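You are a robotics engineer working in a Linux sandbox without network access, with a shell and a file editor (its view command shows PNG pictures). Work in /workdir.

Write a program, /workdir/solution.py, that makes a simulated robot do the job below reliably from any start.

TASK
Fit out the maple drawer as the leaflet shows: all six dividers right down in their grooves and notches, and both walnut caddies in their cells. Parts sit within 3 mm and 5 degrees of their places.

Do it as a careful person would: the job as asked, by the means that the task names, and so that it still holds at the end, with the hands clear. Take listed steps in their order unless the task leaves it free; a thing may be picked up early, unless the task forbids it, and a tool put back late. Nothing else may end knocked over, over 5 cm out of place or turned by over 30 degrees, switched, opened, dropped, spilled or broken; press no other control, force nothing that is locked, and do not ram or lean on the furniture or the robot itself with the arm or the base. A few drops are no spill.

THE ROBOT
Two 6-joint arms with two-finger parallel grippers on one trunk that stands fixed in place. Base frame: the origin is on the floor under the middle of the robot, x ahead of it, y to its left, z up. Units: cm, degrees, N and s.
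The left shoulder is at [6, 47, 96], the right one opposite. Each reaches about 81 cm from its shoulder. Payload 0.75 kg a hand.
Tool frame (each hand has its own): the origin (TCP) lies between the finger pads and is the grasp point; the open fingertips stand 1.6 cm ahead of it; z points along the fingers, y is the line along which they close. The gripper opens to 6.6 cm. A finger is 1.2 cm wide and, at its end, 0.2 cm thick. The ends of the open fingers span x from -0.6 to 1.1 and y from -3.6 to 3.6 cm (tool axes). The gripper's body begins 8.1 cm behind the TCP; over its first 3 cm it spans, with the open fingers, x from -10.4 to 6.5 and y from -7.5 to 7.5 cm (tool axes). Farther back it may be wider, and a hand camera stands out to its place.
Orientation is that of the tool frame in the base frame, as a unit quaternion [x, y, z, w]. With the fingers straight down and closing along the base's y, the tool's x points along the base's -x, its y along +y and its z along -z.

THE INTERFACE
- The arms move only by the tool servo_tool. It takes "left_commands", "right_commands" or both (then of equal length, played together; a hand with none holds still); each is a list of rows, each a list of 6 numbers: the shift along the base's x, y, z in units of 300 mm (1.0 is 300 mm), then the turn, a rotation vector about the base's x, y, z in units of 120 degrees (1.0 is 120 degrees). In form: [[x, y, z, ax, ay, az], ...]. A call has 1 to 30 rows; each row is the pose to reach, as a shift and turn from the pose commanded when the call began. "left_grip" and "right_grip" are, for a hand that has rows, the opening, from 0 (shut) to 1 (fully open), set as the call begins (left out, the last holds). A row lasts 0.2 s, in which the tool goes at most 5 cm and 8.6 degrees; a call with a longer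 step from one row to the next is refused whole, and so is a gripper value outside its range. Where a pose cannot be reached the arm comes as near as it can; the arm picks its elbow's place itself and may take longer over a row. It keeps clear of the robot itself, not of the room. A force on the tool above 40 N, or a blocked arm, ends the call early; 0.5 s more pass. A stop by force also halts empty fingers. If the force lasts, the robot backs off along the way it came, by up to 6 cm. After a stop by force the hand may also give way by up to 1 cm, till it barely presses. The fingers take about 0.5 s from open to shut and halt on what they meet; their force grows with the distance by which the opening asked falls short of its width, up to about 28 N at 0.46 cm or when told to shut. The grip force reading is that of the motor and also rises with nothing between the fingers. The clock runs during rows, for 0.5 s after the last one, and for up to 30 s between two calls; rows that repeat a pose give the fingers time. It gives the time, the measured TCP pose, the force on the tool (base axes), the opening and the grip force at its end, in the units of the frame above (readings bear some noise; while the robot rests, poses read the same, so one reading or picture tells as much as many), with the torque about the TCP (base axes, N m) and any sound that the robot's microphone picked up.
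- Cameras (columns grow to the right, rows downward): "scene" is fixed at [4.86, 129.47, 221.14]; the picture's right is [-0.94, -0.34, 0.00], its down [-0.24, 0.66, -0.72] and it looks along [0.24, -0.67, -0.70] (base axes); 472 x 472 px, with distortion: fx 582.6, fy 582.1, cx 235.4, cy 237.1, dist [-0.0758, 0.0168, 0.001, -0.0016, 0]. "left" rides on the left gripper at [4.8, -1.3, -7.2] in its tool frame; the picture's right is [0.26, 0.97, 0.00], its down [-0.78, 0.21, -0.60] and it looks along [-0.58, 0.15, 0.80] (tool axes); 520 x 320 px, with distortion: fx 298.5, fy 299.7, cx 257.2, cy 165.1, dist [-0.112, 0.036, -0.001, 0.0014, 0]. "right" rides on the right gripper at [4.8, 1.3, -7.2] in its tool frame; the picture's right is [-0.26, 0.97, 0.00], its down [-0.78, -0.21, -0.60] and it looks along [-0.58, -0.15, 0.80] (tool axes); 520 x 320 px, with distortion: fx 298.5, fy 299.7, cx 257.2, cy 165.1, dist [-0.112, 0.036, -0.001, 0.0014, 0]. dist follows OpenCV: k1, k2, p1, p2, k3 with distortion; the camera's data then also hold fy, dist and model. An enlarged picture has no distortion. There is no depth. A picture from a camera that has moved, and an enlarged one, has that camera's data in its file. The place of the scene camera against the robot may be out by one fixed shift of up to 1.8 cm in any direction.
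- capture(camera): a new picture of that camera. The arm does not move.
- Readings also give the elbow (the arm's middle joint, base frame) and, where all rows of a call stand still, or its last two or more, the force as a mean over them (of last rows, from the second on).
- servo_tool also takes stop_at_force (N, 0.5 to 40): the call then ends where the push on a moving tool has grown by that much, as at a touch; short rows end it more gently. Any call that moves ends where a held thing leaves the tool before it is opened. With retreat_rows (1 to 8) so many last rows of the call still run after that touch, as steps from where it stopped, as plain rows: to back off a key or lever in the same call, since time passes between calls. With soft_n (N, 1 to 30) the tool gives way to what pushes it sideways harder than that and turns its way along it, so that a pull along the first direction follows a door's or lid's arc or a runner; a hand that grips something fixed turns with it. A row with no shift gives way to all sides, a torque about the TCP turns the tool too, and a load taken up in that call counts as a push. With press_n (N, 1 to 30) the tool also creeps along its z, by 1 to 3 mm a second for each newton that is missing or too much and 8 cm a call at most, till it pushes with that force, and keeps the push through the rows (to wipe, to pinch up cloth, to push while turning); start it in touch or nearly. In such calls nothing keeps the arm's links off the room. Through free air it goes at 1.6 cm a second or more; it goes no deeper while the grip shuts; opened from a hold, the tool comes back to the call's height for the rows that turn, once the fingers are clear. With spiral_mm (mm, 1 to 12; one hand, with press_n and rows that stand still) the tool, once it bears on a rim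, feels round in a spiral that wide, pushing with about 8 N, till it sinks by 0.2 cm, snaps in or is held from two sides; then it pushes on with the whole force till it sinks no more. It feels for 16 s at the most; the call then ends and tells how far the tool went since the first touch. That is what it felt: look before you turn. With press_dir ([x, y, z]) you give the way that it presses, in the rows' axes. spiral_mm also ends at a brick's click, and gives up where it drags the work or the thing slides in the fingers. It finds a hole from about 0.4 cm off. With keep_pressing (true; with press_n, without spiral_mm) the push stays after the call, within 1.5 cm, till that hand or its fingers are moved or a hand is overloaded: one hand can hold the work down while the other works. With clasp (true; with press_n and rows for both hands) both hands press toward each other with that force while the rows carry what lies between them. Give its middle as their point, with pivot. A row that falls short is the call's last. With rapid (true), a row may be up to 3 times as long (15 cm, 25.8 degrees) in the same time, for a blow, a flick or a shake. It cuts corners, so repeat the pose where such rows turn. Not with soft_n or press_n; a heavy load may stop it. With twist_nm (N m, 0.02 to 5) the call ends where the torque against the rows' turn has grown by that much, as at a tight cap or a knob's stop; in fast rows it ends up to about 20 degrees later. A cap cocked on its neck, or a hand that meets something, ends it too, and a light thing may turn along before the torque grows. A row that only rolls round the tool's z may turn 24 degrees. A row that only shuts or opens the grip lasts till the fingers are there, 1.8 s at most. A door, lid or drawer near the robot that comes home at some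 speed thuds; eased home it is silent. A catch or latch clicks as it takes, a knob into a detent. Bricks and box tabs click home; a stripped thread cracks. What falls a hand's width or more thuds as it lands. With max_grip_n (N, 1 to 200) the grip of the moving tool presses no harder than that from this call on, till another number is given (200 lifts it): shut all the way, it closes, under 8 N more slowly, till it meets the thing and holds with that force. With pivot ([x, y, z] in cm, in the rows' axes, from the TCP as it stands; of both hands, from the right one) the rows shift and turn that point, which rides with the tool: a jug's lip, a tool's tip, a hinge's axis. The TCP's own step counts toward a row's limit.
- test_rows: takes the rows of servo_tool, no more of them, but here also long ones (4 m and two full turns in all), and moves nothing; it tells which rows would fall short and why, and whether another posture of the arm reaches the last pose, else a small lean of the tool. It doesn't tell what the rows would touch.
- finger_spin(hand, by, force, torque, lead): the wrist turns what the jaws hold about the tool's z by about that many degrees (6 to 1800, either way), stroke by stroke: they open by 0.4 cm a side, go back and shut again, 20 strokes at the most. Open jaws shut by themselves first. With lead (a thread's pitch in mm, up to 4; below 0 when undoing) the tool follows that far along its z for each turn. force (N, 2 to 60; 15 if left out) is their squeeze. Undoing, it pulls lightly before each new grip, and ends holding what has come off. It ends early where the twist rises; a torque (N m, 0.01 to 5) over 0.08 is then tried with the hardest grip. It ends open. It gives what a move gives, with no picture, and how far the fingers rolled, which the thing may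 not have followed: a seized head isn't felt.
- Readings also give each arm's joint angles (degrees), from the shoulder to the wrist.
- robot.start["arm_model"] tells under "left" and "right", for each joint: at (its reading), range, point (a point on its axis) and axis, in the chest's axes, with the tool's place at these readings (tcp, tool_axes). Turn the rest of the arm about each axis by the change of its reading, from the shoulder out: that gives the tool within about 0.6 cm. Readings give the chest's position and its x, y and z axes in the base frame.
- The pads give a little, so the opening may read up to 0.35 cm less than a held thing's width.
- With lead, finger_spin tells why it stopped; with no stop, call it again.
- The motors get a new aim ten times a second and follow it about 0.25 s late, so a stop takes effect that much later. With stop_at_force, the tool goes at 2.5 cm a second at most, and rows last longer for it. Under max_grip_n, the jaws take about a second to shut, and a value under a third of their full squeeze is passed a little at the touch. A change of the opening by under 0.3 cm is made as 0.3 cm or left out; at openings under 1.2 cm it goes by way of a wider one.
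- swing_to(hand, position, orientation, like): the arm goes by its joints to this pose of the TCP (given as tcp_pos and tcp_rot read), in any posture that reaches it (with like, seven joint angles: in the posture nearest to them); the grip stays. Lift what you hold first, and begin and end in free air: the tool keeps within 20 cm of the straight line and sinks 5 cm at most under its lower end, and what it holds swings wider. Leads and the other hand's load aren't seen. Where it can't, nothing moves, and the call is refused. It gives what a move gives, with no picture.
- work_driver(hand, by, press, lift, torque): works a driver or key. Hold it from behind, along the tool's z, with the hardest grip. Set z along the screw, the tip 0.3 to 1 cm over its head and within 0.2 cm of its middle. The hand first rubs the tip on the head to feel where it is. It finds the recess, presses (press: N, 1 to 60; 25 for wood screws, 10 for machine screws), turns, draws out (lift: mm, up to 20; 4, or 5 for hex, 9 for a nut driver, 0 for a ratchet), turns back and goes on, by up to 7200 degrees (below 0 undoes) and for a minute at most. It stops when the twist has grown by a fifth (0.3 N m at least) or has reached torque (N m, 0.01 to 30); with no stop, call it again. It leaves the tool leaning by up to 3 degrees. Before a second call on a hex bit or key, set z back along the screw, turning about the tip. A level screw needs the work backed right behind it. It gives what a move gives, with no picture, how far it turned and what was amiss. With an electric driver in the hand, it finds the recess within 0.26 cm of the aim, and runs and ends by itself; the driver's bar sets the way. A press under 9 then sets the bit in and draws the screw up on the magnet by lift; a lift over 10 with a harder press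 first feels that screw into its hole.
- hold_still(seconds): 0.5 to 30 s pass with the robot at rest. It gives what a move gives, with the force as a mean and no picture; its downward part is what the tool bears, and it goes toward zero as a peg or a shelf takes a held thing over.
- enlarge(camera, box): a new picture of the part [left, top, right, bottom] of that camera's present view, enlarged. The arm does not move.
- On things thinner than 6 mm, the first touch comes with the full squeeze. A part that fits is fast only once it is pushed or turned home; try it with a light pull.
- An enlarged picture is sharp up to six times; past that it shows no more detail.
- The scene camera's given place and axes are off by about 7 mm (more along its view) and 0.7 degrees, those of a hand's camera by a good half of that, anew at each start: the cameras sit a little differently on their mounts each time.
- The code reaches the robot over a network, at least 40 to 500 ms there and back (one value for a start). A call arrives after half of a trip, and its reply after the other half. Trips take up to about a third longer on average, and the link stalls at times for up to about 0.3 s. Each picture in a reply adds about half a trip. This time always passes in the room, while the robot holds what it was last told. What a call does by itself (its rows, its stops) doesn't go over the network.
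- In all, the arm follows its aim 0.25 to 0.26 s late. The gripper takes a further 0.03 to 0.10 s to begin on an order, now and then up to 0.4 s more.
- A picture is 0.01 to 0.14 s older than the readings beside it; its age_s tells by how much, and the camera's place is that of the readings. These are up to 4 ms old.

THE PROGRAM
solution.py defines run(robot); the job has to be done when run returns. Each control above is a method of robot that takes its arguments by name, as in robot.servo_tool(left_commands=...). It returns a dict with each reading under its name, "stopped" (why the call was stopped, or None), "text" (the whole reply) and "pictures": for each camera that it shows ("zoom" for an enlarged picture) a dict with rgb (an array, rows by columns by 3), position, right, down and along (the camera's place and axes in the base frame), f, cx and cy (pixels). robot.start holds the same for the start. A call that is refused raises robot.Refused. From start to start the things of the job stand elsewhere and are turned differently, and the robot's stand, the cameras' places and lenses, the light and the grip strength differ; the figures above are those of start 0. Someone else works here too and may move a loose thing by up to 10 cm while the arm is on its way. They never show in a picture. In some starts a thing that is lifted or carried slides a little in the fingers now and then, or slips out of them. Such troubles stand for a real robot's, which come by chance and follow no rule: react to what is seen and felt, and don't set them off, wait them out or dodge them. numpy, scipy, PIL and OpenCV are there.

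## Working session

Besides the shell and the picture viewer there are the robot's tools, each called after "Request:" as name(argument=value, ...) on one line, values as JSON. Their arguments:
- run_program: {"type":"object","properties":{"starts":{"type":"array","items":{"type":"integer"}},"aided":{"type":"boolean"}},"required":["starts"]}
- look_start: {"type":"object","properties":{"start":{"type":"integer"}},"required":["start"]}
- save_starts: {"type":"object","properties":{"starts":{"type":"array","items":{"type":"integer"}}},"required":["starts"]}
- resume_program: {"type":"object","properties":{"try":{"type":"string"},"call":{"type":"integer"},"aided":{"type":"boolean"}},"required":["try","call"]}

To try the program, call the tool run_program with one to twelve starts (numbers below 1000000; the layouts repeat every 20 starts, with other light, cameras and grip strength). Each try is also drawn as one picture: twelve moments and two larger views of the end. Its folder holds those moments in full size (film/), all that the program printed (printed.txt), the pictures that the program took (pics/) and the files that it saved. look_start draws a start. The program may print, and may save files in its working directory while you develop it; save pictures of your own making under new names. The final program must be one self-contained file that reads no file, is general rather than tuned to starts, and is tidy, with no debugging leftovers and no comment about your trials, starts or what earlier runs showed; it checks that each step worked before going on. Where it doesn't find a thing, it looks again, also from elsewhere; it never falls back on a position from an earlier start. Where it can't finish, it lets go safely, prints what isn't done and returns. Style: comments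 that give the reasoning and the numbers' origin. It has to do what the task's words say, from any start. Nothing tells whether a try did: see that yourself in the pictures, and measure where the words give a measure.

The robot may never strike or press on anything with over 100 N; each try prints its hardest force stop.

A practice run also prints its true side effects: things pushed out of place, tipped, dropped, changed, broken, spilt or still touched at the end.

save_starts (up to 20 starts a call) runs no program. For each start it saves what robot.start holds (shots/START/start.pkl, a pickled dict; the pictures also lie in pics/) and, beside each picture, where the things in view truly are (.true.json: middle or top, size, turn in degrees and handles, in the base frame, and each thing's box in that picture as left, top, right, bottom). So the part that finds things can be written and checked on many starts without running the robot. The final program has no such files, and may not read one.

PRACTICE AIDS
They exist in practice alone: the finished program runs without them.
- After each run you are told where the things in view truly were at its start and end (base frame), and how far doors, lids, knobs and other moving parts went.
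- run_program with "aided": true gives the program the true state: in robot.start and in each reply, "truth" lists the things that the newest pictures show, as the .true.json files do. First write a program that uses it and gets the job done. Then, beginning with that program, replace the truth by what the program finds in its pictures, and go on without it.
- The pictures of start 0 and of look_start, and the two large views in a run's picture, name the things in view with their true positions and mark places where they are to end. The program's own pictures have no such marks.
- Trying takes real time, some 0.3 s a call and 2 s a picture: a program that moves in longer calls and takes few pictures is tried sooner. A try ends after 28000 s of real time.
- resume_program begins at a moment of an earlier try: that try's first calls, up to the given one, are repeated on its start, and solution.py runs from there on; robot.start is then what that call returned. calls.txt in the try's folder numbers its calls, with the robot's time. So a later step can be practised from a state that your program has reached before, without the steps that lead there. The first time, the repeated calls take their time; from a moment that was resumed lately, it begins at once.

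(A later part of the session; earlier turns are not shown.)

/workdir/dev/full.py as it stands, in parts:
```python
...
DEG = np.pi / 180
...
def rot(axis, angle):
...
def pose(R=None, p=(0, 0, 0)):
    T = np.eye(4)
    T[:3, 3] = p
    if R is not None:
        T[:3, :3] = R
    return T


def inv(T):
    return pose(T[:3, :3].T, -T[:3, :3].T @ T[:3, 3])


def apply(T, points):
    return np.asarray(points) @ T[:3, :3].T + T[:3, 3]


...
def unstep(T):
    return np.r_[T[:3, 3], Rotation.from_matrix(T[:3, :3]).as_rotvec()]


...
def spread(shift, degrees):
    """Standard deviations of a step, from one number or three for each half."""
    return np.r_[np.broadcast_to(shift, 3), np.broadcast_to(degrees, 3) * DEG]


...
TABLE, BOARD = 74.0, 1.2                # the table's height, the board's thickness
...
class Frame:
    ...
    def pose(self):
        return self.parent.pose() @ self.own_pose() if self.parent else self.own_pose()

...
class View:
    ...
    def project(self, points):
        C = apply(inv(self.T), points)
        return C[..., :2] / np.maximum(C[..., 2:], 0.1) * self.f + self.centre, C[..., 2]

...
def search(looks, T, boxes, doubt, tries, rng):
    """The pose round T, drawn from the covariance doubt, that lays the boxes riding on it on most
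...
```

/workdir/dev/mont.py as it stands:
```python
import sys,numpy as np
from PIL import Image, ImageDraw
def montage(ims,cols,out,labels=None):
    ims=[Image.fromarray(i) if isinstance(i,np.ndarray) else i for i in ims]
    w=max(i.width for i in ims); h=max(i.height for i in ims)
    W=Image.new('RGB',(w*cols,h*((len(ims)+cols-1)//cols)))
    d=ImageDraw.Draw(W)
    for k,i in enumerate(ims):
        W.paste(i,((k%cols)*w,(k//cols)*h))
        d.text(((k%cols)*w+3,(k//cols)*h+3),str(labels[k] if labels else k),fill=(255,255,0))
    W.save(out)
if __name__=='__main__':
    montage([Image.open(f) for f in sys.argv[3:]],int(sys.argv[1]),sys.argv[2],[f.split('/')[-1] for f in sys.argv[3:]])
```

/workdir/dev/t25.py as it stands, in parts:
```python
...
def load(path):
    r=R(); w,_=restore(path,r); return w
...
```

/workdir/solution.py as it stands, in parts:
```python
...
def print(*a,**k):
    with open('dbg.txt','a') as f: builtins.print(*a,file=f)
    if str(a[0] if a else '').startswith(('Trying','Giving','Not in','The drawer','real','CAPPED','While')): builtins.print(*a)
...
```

Request:
run_program(starts=[60,61,62,63,64,65,66,68,69,71,73,79], aided=true)

```text
start 60: the program ran to its end; ended at 161 s after 63 calls; force stops 0; side effects: none; picture: runs/022_start60/film.png
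truly, at the start (base frame, cm): four-notch divider middle [51.5, 21.0, 77.7], turned 0.0 degrees; long two-notch divider middle [51.5, 26.5, 77.7], turned 0.0 degrees; cross divider middle [51.5, -24.0, 77.7], turned 0.0 degrees; short divider middle [51.5, -35.0, 77.7], turned 0.0 degrees; walnut caddy middle [46.6, 38.0, 78.0], turned 57.0 degrees; cross divider middle [51.5, -29.5, 77.7], turned 0.0 degrees; short divider middle [51.5, -40.5, 77.7], turned 0.0 degrees; walnut caddy middle [62.0, 35.3, 78.0], turned -86.0 degrees; maple drawer middle [51.5, -1.5, 78.4], turned -90.0 degrees; drawer kit board middle [51.5, -1.5, 75.2], turned -90.0 degrees
truly, at the end (base frame, cm): four-notch divider middle [51.5, 21.0, 77.7], turned 0.0 degrees; long two-notch divider middle [51.5, 26.5, 77.7], turned 0.0 degrees; cross divider middle [51.5, -24.0, 77.7], turned 0.0 degrees; short divider middle [51.5, -35.0, 77.7], turned 0.0 degrees; walnut caddy middle [46.6, 38.0, 78.0], turned 57.0 degrees; cross divider middle [51.5, -29.5, 77.7], turned 0.0 degrees; short divider middle [51.5, -40.5, 77.7], turned 0.0 degrees; walnut caddy middle [62.0, 35.3, 78.0], turned -86.0 degrees; drawer leaflet middle [84.1, 5.7, 87.3], turned -99.0 degrees; maple drawer middle [51.5, -1.5, 78.4], turned -90.0 degrees; drawer kit board middle [51.5, -1.5, 75.2], turned -90.0 degrees; polishing cloth middle [69.9, 52.5, 76.6], its own corners [[75.7, 60.1, 74.4], [71.5, 50.5, 74.2], [60.4, 59.9, 74.4], [80.0, 47.7, 75.1]], 21% lying open; purple t-shirt middle [68.7, -60.8, 78.4], its own corners (two of the hem, then the upper outer ends) [[69.5, -70.2, 74.3], [66.9, -59.8, 74.2], [81.6, -68.9, 75.2], [62.8, -67.7, 74.1]], the middle of its top edge [71.9, -49.8, 74.5], 12%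 lying open
real 338 cpu 24 calls 63

start 61: the program ran to its end; ended at 168 s after 61 calls; force stops 0; side effects: none; picture: runs/022_start61/film.png
truly, at the start (base frame, cm): four-notch divider middle [41.5, 21.0, 77.7], turned 0.0 degrees; long two-notch divider middle [41.5, 26.5, 77.7], turned 0.0 degrees; cross divider middle [41.5, -24.0, 77.7], turned 0.0 degrees; short divider middle [41.5, -35.0, 77.7], turned 0.0 degrees; walnut caddy middle [33.3, 36.6, 78.0], turned 150.0 degrees; cross divider middle [41.5, -29.5, 77.7], turned 0.0 degrees; short divider middle [41.5, -40.5, 77.7], turned 0.0 degrees; walnut caddy middle [57.2, 36.0, 78.0], turned -149.0 degrees; maple drawer middle [41.5, -1.5, 78.4], turned -90.0 degrees; drawer kit board middle [41.5, -1.5, 75.2], turned -90.0 degrees
truly, at the end (base frame, cm): four-notch divider middle [41.5, 21.0, 77.7], turned 0.0 degrees; long two-notch divider middle [41.5, 26.5, 77.7], turned 0.0 degrees; cross divider middle [41.5, -24.0, 77.7], turned 0.0 degrees; short divider middle [41.5, -35.0, 77.7], turned 0.0 degrees; walnut caddy middle [33.3, 36.6, 78.0], turned 150.0 degrees; cross divider middle [41.5, -29.5, 77.7], turned 0.0 degrees; short divider middle [41.5, -40.5, 77.7], turned 0.0 degrees; walnut caddy middle [57.2, 36.0, 78.0], turned -149.0 degrees; drawer leaflet middle [76.2, -0.2, 87.3], turned -72.0 degrees; maple drawer middle [41.5, -1.5, 78.4], turned -90.0 degrees; drawer kit board middle [41.5, -1.5, 75.2], turned -90.0 degrees; polishing cloth middle [59.9, 52.5, 76.6], its own corners [[65.7, 60.1, 74.4], [61.5, 50.5, 74.2], [50.4, 59.9, 74.4], [70.0, 47.7, 75.1]], 21% lying open
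real 394 cpu 27 calls 61

start 62: the program ran to its end; ended at 169 s after 61 calls; force stops 0; side effects: none; picture: runs/022_start62/film.png
truly, at the start (base frame, cm): four-notch divider middle [36.5, 31.0, 77.7], turned 0.0 degrees; long two-notch divider middle [36.5, 36.5, 77.7], turned 0.0 degrees; cross divider middle [36.5, -14.0, 77.7], turned 0.0 degrees; short divider middle [36.5, -25.0, 77.7], turned 0.0 degrees; walnut caddy middle [29.0, 50.1, 78.0], turned 70.0 degrees; cross divider middle [36.5, -19.5, 77.7], turned 0.0 degrees; short divider middle [36.5, -30.5, 77.7], turned 0.0 degrees; walnut caddy middle [41.0, 44.8, 78.0], turned 60.0 degrees; maple drawer middle [36.5, 8.5, 78.4], turned -90.0 degrees; drawer kit board middle [36.5, 8.5, 75.2], turned -90.0 degrees; polishing cloth middle [54.9, 62.5, 76.6], its own corners [[60.7, 70.1, 74.4], [56.5, 60.5, 74.2], [45.4, 69.9, 74.4], [65.0, 57.7, 75.1]], 21% lying open; drawer leaflet middle [69.5, 15.9, 87.3], turned -80.0 degrees
truly, at the end (base frame, cm): four-notch divider middle [36.5, 31.0, 77.7], turned 0.0 degrees; long two-notch divider middle [36.5, 36.5, 77.7], turned 0.0 degrees; cross divider middle [36.5, -14.0, 77.7], turned 0.0 degrees; short divider middle [36.5, -25.0, 77.7], turned 0.0 degrees; walnut caddy middle [29.0, 50.1, 78.0], turned 70.0 degrees; cross divider middle [36.5, -19.5, 77.7], turned 0.0 degrees; short divider middle [36.5, -30.5, 77.7], turned 0.0 degrees; walnut caddy middle [41.0, 44.8, 78.0], turned 60.0 degrees; drawer leaflet middle [69.5, 15.9, 87.3], turned -80.0 degrees; purple t-shirt middle [53.7, -50.8, 78.4], its own corners (two of the hem, then the upper outer ends) [[54.5, -60.2, 74.3], [51.9, -49.8, 74.2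], [66.6, -58.9, 75.2], [47.8, -57.7, 74.1]], the middle of its top edge [56.9, -39.8, 74.5], 12% lying open; maple drawer middle [36.5, 8.5, 78.4], turned -90.0 degrees; drawer kit board middle [36.5, 8.5, 75.2], turned -90.0 degrees; polishing cloth middle [54.9, 62.5, 76.6], its own corners [[60.7, 70.1, 74.4], [56.5, 60.5, 74.2], [45.4, 69.9, 74.4], [65.0, 57.7, 75.1]], 21% lying open
real 399 cpu 27 calls 61

start 63: the program ran to its end; ended at 173 s after 64 calls; force stops 0; side effects: none; picture: runs/022_start63/film.png
truly, at the start (base frame, cm): four-notch divider middle [41.5, 21.0, 77.7], turned 0.0 degrees; long two-notch divider middle [41.5, 26.5, 77.7], turned 0.0 degrees; cross divider middle [41.5, -24.0, 77.7], turned 0.0 degrees; short divider middle [41.5, -35.0, 77.7], turned 0.0 degrees; walnut caddy middle [30.7, 36.8, 78.0], turned -89.0 degrees; cross divider middle [41.5, -29.5, 77.7], turned 0.0 degrees; short divider middle [41.5, -40.5, 77.7], turned 0.0 degrees; walnut caddy middle [51.2, 39.7, 78.0], turned 47.0 degrees; maple drawer middle [41.5, -1.5, 78.4], turned -90.0 degrees; drawer kit board middle [41.5, -1.5, 75.2], turned -90.0 degrees; drawer leaflet middle [70.4, -2.8, 87.3], turned -91.0 degrees
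truly, at the end (base frame, cm): four-notch divider middle [41.5, 21.0, 77.7], turned 0.0 degrees; long two-notch divider middle [41.5, 26.5, 77.7], turned 0.0 degrees; cross divider middle [41.5, -24.0, 77.7], turned 0.0 degrees; short divider middle [41.5, -35.0, 77.7], turned 0.0 degrees; walnut caddy middle [30.7, 36.8, 78.0], turned -89.0 degrees; cross divider middle [41.5, -29.5, 77.7], turned 0.0 degrees; short divider middle [41.5, -40.5, 77.7], turned 0.0 degrees; walnut caddy middle [51.2, 39.7, 78.0], turned 47.0 degrees; drawer leaflet middle [70.4, -2.8, 87.3], turned -91.0 degrees; maple drawer middle [41.5, -1.5, 78.4], turned -90.0 degrees; drawer kit board middle [41.5, -1.5, 75.2], turned -90.0 degrees
real 380 cpu 37 calls 64

start 64: the program ran to its end; ended at 147 s after 58 calls; force stops 0; side effects: none; picture: runs/022_start64/film.png
truly, at the start (base frame, cm): four-notch divider middle [36.5, 21.0, 77.7], turned 0.0 degrees; long two-notch divider middle [36.5, 26.5, 77.7], turned 0.0 degrees; cross divider middle [36.5, -24.0, 77.7], turned 0.0 degrees; short divider middle [36.5, -35.0, 77.7], turned 0.0 degrees; walnut caddy middle [39.0, 34.2, 78.0], turned -43.0 degrees; cross divider middle [36.5, -29.5, 77.7], turned 0.0 degrees; short divider middle [36.5, -40.5, 77.7], turned 0.0 degrees; walnut caddy middle [50.7, 34.8, 78.0], turned 121.0 degrees; maple drawer middle [36.5, -1.5, 78.4], turned -90.0 degrees; drawer kit board middle [36.5, -1.5, 75.2], turned -90.0 degrees; drawer leaflet middle [71.3, -11.5, 87.3], turned -69.0 degrees
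truly, at the end (base frame, cm): four-notch divider middle [36.5, 21.0, 77.7], turned 0.0 degrees; long two-notch divider middle [36.5, 26.5, 77.7], turned 0.0 degrees; cross divider middle [36.5, -24.0, 77.7], turned 0.0 degrees; short divider middle [36.5, -35.0, 77.7], turned 0.0 degrees; walnut caddy middle [39.0, 34.2, 78.0], turned -43.0 degrees; cross divider middle [36.5, -29.5, 77.7], turned 0.0 degrees; short divider middle [36.5, -40.5, 77.7], turned 0.0 degrees; walnut caddy middle [50.7, 34.8, 78.0], turned 121.0 degrees; drawer leaflet middle [71.3, -11.5, 87.3], turned -69.0 degrees; maple drawer middle [36.5, -1.5, 78.4], turned -90.0 degrees; drawer kit board middle [36.5, -1.5, 75.2], turned -90.0 degrees; polishing cloth middle [54.9, 52.5, 76.6], its own corners [[60.7, 60.1, 74.4], [56.5, 50.5, 74.2], [45.4, 59.9, 74.4], [65.0, 47.7, 75.1]], 21% lying open
real 354 cpu 27 calls 58

start 65: the program ran to its end; ended at 160 s after 62 calls; force stops 0; side effects: none; picture: runs/022_start65/film.png
truly, at the start (base frame, cm): four-notch divider middle [36.5, 21.0, 77.7], turned 0.0 degrees; long two-notch divider middle [36.5, 26.5, 77.7], turned 0.0 degrees; cross divider middle [36.5, -24.0, 77.7], turned 0.0 degrees; short divider middle [36.5, -35.0, 77.7], turned 0.0 degrees; walnut caddy middle [29.6, 40.7, 78.0], turned 136.0 degrees; cross divider middle [36.5, -29.5, 77.7], turned 0.0 degrees; short divider middle [36.5, -40.5, 77.7], turned 0.0 degrees; walnut caddy middle [48.1, 34.7, 78.0], turned -179.0 degrees; maple drawer middle [36.5, -1.5, 78.4], turned -90.0 degrees; drawer kit board middle [36.5, -1.5, 75.2], turned -90.0 degrees; drawer leaflet middle [66.7, 6.7, 87.3], turned -95.0 degrees
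truly, at the end (base frame, cm): four-notch divider middle [36.5, 21.0, 77.7], turned 0.0 degrees; long two-notch divider middle [36.5, 26.5, 77.7], turned 0.0 degrees; cross divider middle [36.5, -24.0, 77.7], turned 0.0 degrees; short divider middle [36.5, -35.0, 77.7], turned 0.0 degrees; walnut caddy middle [29.6, 40.7, 78.0], turned 136.0 degrees; cross divider middle [36.5, -29.5, 77.7], turned 0.0 degrees; short divider middle [36.5, -40.5, 77.7], turned 0.0 degrees; walnut caddy middle [48.1, 34.7, 78.0], turned -179.0 degrees; maple drawer middle [36.5, -1.5, 78.4], turned -90.0 degrees; drawer leaflet middle [66.7, 6.7, 87.3], turned -95.0 degrees; drawer kit board middle [36.5, -1.5, 75.2], turned -90.0 degrees; polishing cloth middle [54.9, 52.5, 76.6], its own corners [[60.7, 60.1, 74.4], [56.5, 50.5, 74.2], [45.4, 59.9, 74.4], [65.0, 47.7, 75.1]], 21% lying open
real 354 cpu 25 calls 62

start 66: the program ran to its end; ended at 157 s after 62 calls; force stops 0; side effects: none; picture: runs/022_start66/film.png
truly, at the start (base frame, cm): four-notch divider middle [36.5, 36.0, 77.7], turned 0.0 degrees; long two-notch divider middle [36.5, 41.5, 77.7], turned 0.0 degrees; cross divider middle [36.5, -9.0, 77.7], turned 0.0 degrees; short divider middle [36.5, -20.0, 77.7], turned 0.0 degrees; walnut caddy middle [30.1, 49.4, 78.0], turned 45.0 degrees; cross divider middle [36.5, -14.5, 77.7], turned 0.0 degrees; short divider middle [36.5, -25.5, 77.7], turned 0.0 degrees; walnut caddy middle [44.2, 54.5, 78.0], turned -80.0 degrees; maple drawer middle [36.5, 13.5, 78.4], turned -90.0 degrees; drawer kit board middle [36.5, 13.5, 75.2], turned -90.0 degrees; polishing cloth middle [54.9, 67.5, 76.6], its own corners [[60.7, 75.1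, 74.4], [56.5, 65.5, 74.2], [45.4, 74.9, 74.4], [65.0, 62.7, 75.1]], 21% lying open
truly, at the end (base frame, cm): four-notch divider middle [36.5, 36.0, 77.7], turned 0.0 degrees; long two-notch divider middle [36.5, 41.5, 77.7], turned 0.0 degrees; cross divider middle [36.5, -9.0, 77.7], turned 0.0 degrees; short divider middle [36.5, -20.0, 77.7], turned 0.0 degrees; walnut caddy middle [30.1, 49.4, 78.0], turned 45.0 degrees; cross divider middle [36.5, -14.5, 77.7], turned 0.0 degrees; short divider middle [36.5, -25.5, 77.7], turned 0.0 degrees; walnut caddy middle [44.2, 54.5, 78.0], turned -80.0 degrees; purple t-shirt middle [53.7, -45.8, 78.4], its own corners (two of the hem, then the upper outer ends) [[54.5, -55.2, 74.3], [51.9, -44.8, 74.2], [66.6, -53.9, 75.2], [47.8, -52.7, 74.1]], the middle of its top edge [56.9, -34.8, 74.5], 12% lying open; polishing cloth middle [54.9, 67.5, 76.6], its own corners [[60.7, 75.1, 74.4], [56.5, 65.5, 74.2], [45.4, 74.9, 74.4], [65.0, 62.7, 75.1]], 21% lying open; drawer leaflet middle [68.9, 8.3, 87.3], turned -97.0 degrees
real 357 cpu 24 calls 62

start 68: the program ran to its end; ended at 150 s after 59 calls; force stops 0; side effects: none; picture: runs/022_start68/film.png
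truly, at the start (base frame, cm): four-notch divider middle [36.5, 26.0, 77.7], turned 0.0 degrees; long two-notch divider middle [36.5, 31.5, 77.7], turned 0.0 degrees; cross divider middle [36.5, -19.0, 77.7], turned 0.0 degrees; short divider middle [36.5, -30.0, 77.7], turned 0.0 degrees; walnut caddy middle [30.3, 44.2, 78.0], turned -125.0 degrees; cross divider middle [36.5, -24.5, 77.7], turned 0.0 degrees; short divider middle [36.5, -35.5, 77.7], turned 0.0 degrees; walnut caddy middle [47.0, 39.8, 78.0], turned -5.0 degrees; maple drawer middle [36.5, 3.5, 78.4], turned -90.0 degrees; drawer kit board middle [36.5, 3.5, 75.2], turned -90.0 degrees
truly, at the end (base frame, cm): four-notch divider middle [36.5, 26.0, 77.7], turned 0.0 degrees; long two-notch divider middle [36.5, 31.5, 77.7], turned 0.0 degrees; cross divider middle [36.5, -19.0, 77.7], turned 0.0 degrees; short divider middle [36.5, -30.0, 77.7], turned 0.0 degrees; walnut caddy middle [30.3, 44.2, 78.0], turned -125.0 degrees; cross divider middle [36.5, -24.5, 77.7], turned 0.0 degrees; short divider middle [36.5, -35.5, 77.7], turned 0.0 degrees; walnut caddy middle [47.0, 39.8, 78.0], turned -5.0 degrees; drawer leaflet middle [70.4, -8.3, 87.3], turned -104.0 degrees; maple drawer middle [36.5, 3.5, 78.4], turned -90.0 degrees; drawer kit board middle [36.5, 3.5, 75.2], turned -90.0 degrees
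real 350 cpu 25 calls 59

start 69: the program ran to its end; ended at 157 s after 60 calls; force stops 0; side effects: none; picture: runs/022_start69/film.png
truly, at the start (base frame, cm): four-notch divider middle [41.5, 21.0, 77.7], turned 0.0 degrees; long two-notch divider middle [41.5, 26.5, 77.7], turned 0.0 degrees; cross divider middle [41.5, -24.0, 77.7], turned 0.0 degrees; short divider middle [41.5, -35.0, 77.7], turned 0.0 degrees; walnut caddy middle [31.9, 41.4, 78.0], turned -105.0 degrees; cross divider middle [41.5, -29.5, 77.7], turned 0.0 degrees; short divider middle [41.5, -40.5, 77.7], turned 0.0 degrees; walnut caddy middle [49.6, 39.9, 78.0], turned 95.0 degrees; maple drawer middle [41.5, -1.5, 78.4], turned -90.0 degrees; drawer kit board middle [41.5, -1.5, 75.2], turned -90.0 degrees
truly, at the end (base frame, cm): four-notch divider middle [41.5, 21.0, 77.7], turned 0.0 degrees; long two-notch divider middle [41.5, 26.5, 77.7], turned 0.0 degrees; cross divider middle [41.5, -24.0, 77.7], turned 0.0 degrees; short divider middle [41.5, -35.0, 77.7], turned 0.0 degrees; walnut caddy middle [31.9, 41.4, 78.0], turned -105.0 degrees; cross divider middle [41.5, -29.5, 77.7], turned 0.0 degrees; short divider middle [41.5, -40.5, 77.7], turned 0.0 degrees; walnut caddy middle [49.6, 39.9, 78.0], turned 95.0 degrees; maple drawer middle [41.5, -1.5, 78.4], turned -90.0 degrees; drawer kit board middle [41.5, -1.5, 75.2], turned -90.0 degrees; drawer leaflet middle [75.2, -5.4, 87.3], turned -97.0 degrees; polishing cloth middle [59.9, 52.5, 76.6], its own corners [[65.7, 60.1, 74.4], [61.5, 50.5, 74.2], [50.4, 59.9, 74.4], [70.0, 47.7, 75.1]], 21% lying open
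real 327 cpu 24 calls 60

start 71: the program ran to its end; ended at 152 s after 60 calls; force stops 0; side effects: none; picture: runs/022_start71/film.png
truly, at the start (base frame, cm): four-notch divider middle [36.5, 16.0, 77.7], turned 0.0 degrees; long two-notch divider middle [36.5, 21.5, 77.7], turned 0.0 degrees; cross divider middle [36.5, -29.0, 77.7], turned 0.0 degrees; short divider middle [36.5, -40.0, 77.7], turned 0.0 degrees; walnut caddy middle [30.2, 33.9, 78.0], turned -71.0 degrees; cross divider middle [36.5, -34.5, 77.7], turned 0.0 degrees; short divider middle [36.5, -45.5, 77.7], turned 0.0 degrees; walnut caddy middle [41.9, 33.4, 78.0], turned 142.0 degrees; maple drawer middle [36.5, -6.5, 78.4], turned -90.0 degrees; drawer kit board middle [36.5, -6.5, 75.2], turned -90.0 degrees
truly, at the end (base frame, cm): four-notch divider middle [36.5, 16.0, 77.7], turned 0.0 degrees; long two-notch divider middle [36.5, 21.5, 77.7], turned 0.0 degrees; cross divider middle [36.5, -29.0, 77.7], turned 0.0 degrees; short divider middle [36.5, -40.0, 77.7], turned 0.0 degrees; walnut caddy middle [30.2, 33.9, 78.0], turned -71.0 degrees; cross divider middle [36.5, -34.5, 77.7], turned 0.0 degrees; short divider middle [36.5, -45.5, 77.7], turned 0.0 degrees; walnut caddy middle [41.9, 33.4, 78.0], turned 142.0 degrees; drawer leaflet middle [70.1, -22.1, 87.3], turned -104.0 degrees; maple drawer middle [36.5, -6.5, 78.4], turned -90.0 degrees; drawer kit board middle [36.5, -6.5, 75.2], turned -90.0 degrees; polishing cloth middle [54.9, 47.5, 76.6], its own corners [[60.7, 55.1, 74.4], [56.5, 45.5, 74.2], [45.4, 54.9, 74.4], [65.0, 42.7, 75.1]], 21% lying open
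real 326 cpu 23 calls 60

start 73: the program ran to its end; ended at 158 s after 59 calls; force stops 0; side effects: none; picture: runs/022_start73/film.png
truly, at the start (base frame, cm): four-notch divider middle [36.5, 36.0, 77.7], turned 0.0 degrees; long two-notch divider middle [36.5, 41.5, 77.7], turned 0.0 degrees; cross divider middle [36.5, -9.0, 77.7], turned 0.0 degrees; short divider middle [36.5, -20.0, 77.7], turned 0.0 degrees; walnut caddy middle [31.0, 55.0, 78.0], turned 160.0 degrees; cross divider middle [36.5, -14.5, 77.7], turned 0.0 degrees; short divider middle [36.5, -25.5, 77.7], turned 0.0 degrees; walnut caddy middle [50.4, 51.8, 78.0], turned 28.0 degrees; maple drawer middle [36.5, 13.5, 78.4], turned -90.0 degrees; drawer kit board middle [36.5, 13.5, 75.2], turned -90.0 degrees; drawer leaflet middle [64.1, 15.1, 87.3], turned -91.0 degrees
truly, at the end (base frame, cm): four-notch divider middle [36.5, 36.0, 77.7], turned 0.0 degrees; long two-notch divider middle [36.5, 41.5, 77.7], turned 0.0 degrees; cross divider middle [36.5, -9.0, 77.7], turned 0.0 degrees; short divider middle [36.5, -20.0, 77.7], turned 0.0 degrees; walnut caddy middle [31.0, 55.0, 78.0], turned 160.0 degrees; cross divider middle [36.5, -14.5, 77.7], turned 0.0 degrees; short divider middle [36.5, -25.5, 77.7], turned 0.0 degrees; walnut caddy middle [50.4, 51.8, 78.0], turned 28.0 degrees; purple t-shirt middle [53.7, -45.8, 78.4], its own corners (two of the hem, then the upper outer ends) [[54.5, -55.2, 74.3], [51.9, -44.8, 74.2], [66.6, -53.9, 75.2], [47.8, -52.7, 74.1]], the middle of its top edge [56.9, -34.8, 74.5], 12% lying open; drawer leaflet middle [64.1, 15.1, 87.3], turned -91.0 degrees; polishing cloth middle [54.9, 67.5, 76.6],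 its own corners [[60.7, 75.1, 74.4], [56.5, 65.5, 74.2], [45.4, 74.9, 74.4], [65.0, 62.7, 75.1]], 21% lying open
real 356 cpu 26 calls 59

start 79: the program ran to its end; ended at 160 s after 61 calls; force stops 0; side effects: none; picture: runs/022_start79/film.png
truly, at the start (base frame, cm): four-notch divider middle [36.5, 31.0, 77.7], turned 0.0 degrees; long two-notch divider middle [36.5, 36.5, 77.7], turned 0.0 degrees; cross divider middle [36.5, -14.0, 77.7], turned 0.0 degrees; short divider middle [36.5, -25.0, 77.7], turned 0.0 degrees; walnut caddy middle [27.1, 44.0, 78.0], turned -94.0 degrees; cross divider middle [36.5, -19.5, 77.7], turned 0.0 degrees; short divider middle [36.5, -30.5, 77.7], turned 0.0 degrees; walnut caddy middle [46.1, 46.4, 78.0], turned -105.0 degrees; maple drawer middle [36.5, 8.5, 78.4], turned -90.0 degrees; drawer kit board middle [36.5, 8.5, 75.2], turned -90.0 degrees; drawer leaflet middle [70.3, 14.3, 87.3], turned -105.0 degrees
truly, at the end (base frame, cm): four-notch divider middle [36.5, 31.0, 77.7], turned 0.0 degrees; long two-notch divider middle [36.5, 36.5, 77.7], turned 0.0 degrees; cross divider middle [36.5, -14.0, 77.7], turned 0.0 degrees; short divider middle [36.5, -25.0, 77.7], turned 0.0 degrees; walnut caddy middle [27.1, 44.0, 78.0], turned -94.0 degrees; cross divider middle [36.5, -19.5, 77.7], turned 0.0 degrees; short divider middle [36.5, -30.5, 77.7], turned 0.0 degrees; walnut caddy middle [46.1, 46.4, 78.0], turned -105.0 degrees; drawer leaflet middle [70.3, 14.3, 87.3], turned -105.0 degrees; polishing cloth middle [54.9, 62.5, 76.6], its own corners [[60.7, 70.1, 74.4], [56.5, 60.5, 74.2], [45.4, 69.9, 74.4], [65.0, 57.7, 75.1]], 21% lying open; purple t-shirt middle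 [53.7, -50.8, 78.4], its own corners (two of the hem, then the upper outer ends) [[54.5, -60.2, 74.3], [51.9, -49.8, 74.2], [66.6, -58.9, 75.2], [47.8, -57.7, 74.1]], the middle of its top edge [56.9, -39.8, 74.5], 12% lying open
real 339 cpu 31 calls 61
```

```bash
cd /workdir/dev; cp clean21.py ../solution.py; cp full.py full22.py; cat > t51.py <<'E'
from t25 import *
import glob,time
from mont import montage
ims=[]
SHEET=apply(pose(rot(Y,30*DEG)),list(itertools.product((0,0.2),(-21,21),(0,30.5))))
FOOT=np.array(list(itertools.product((0,19.3),(-21,21),(0,0.2))))
for f in sorted(glob.glob('../runs/022*/leaf.pkl')):
    (w,views,truth)=load(f); T={t['name']:t for ts in truth for t in ts}
    l,b=T['drawer leaflet'],T['drawer kit board']
    F=pose(rot(Z,(l['yaw']+90)*DEG),(l['centre'][0]-b['centre'][0],l['centre'][1]-b['centre'][1],-BOARD))@pose(p=(-9.65,0,0))
    looks=[]
    for v in views:
        log=np.log(v.rgb+4); light,red,yellow=log.mean(2),log[...,0]-log[...,1],log[...,1]-log[...,2]
        wood=(light>=np.percentile(light,55))&(abs(yellow-0.3)<0.2)&(abs(red-0.13)<0.15); wood|=not wood.any()
        light,red,yellow=(a-np.median(a[wood]) for a in (light,red,yellow))
        paper=(yellow<-0.13)&(light>-0.7)&(abs(red+0.1)<0.15)
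        looks.append((v,np.where(paper,1,-0.7*~v.hidden)))
    out=[]
    for hulls in ([SHEET],[SHEET,FOOT]):
      for use in (looks,looks[:1],looks[1:]):
        t=time.time(); G=inv(w.board.pose())@search(use,w.board.pose()@pose(p=(23,0,-BOARD)),hulls,np.diag(spread((3,10,0),(0,0,12))**2),3000,w.rng)
        d=unstep(inv(F)@G); out.append('%5.1f%5.1f%5.1f %5.0f|'%(d[0],d[1],d[5]/DEG,search.score))
    print(f[12:19],*out,'%.1fs'%(time.time()-t))
    for v,e in looks:
        im=v.rgb.clip(0,255).astype(np.uint8); im[e>0]=im[e>0]//2+np.array([0,100,0],np.uint8); im[e==0]//=3
        cv2.polylines(im,[v.project(apply(w.board.pose()@F,SHEET[[0,1,3,2]]))[0].astype(np.int32)],True,(255,0,0),1)
        ims.append(cv2.resize(im,(260,200)))
montage(ims,6,'/tmp/m.png')
E
python3 t51.py
```

```text
start60   0.1 -0.2  0.2  1603|   0.0  1.0 -2.2   849|   0.1 -1.1  1.8   781|   0.2  0.2 -0.2  2518|   0.2  0.4 -0.7  1258|   0.1 -0.1  0.3  1275| 0.2s
start61   0.2  0.0 -1.0  1213|   0.1 -0.0 -0.6   661|   0.3  0.2 -0.4   560|   0.3  0.0 -0.7  1845|   0.2  0.0 -1.2  1015|   0.3 -0.0 -0.7   841| 0.2s
start62   0.2 -0.1  0.8  1442|   0.4 -0.5  0.7   619|   0.1 -0.1  1.0   842|   0.2 -0.1  0.7  1951|   0.7  0.0  0.5   860|   0.2  0.1  0.6  1126| 0.2s
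start63   0.2 -0.1  0.1  1218|   1.0 -3.2  9.3   258|   0.1 -0.2  0.6   994|   0.1 -0.1  0.2  1772|   0.2 -1.1  2.7   374|   0.1 -0.1  0.2  1417| 0.2s
start64   0.4  0.0  0.6  1611|   0.5 -0.0  0.6   744|  -0.2 -0.2 -1.5   881|   0.3  0.0 -0.4  2550|   0.6 -0.0  0.1  1074|   0.1 -0.5 -1.0  1514| 0.2s
start65   0.0 -0.2 -0.0  1587|  -0.1  0.2 -1.0   735|   0.2 -2.2 -0.6   885|   0.1 -0.0  0.0  2183|  -0.0 -0.1 -0.2  1075|   0.2  0.1 -0.1  1117| 0.2s
start66   0.2  0.5  0.2  1333|   0.2 -0.3  0.9   459|   0.1  2.6  0.5   921|   0.1  0.0  0.3  2058|   0.7  0.2  0.3   603|   0.1  1.8  0.2  1482| 0.2s
start68  -0.3  1.0 -1.6  1541|  -0.3  1.2 -2.0   769|   0.2  0.0 -0.1   800|   0.2 -0.2  0.3  2285|   0.1 -0.0 -0.5  1096|   0.1 -0.0  0.2  1191| 0.2s
start69   0.2 -0.2 -0.5  1957|   0.2 -0.6  0.7   734|   0.3 -0.2 -0.7  1228|   0.3 -0.0 -0.7  2595|   0.3 -0.5  0.2   905|   0.3 -0.0 -0.8  1704| 0.2s
start71   0.1 -0.4  2.1  1245|   0.2 -0.5  1.5   840|   0.1  0.7  0.2   427|   0.5 -0.0  1.0  1647|   0.7  0.0  0.6  1005|   0.2 -0.5 -0.4   672| 0.2s
start73  -0.0 -0.5  0.5  1790|   0.2 -0.7  0.6   792|  -0.1  1.6  0.5  1039|   0.1 -0.0  0.4  2654|   0.0 -0.7  1.4  1127|  -0.0 -0.0  0.3  1564| 0.2s
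start79   0.1  0.5 -0.5  1419|   0.8  0.4  0.6   618|  -0.1  2.3  0.2   860|   0.1  0.5 -0.5  2282|   0.8  0.5  0.4   792|  -0.1  0.7 -0.9  1555| 0.2s
```

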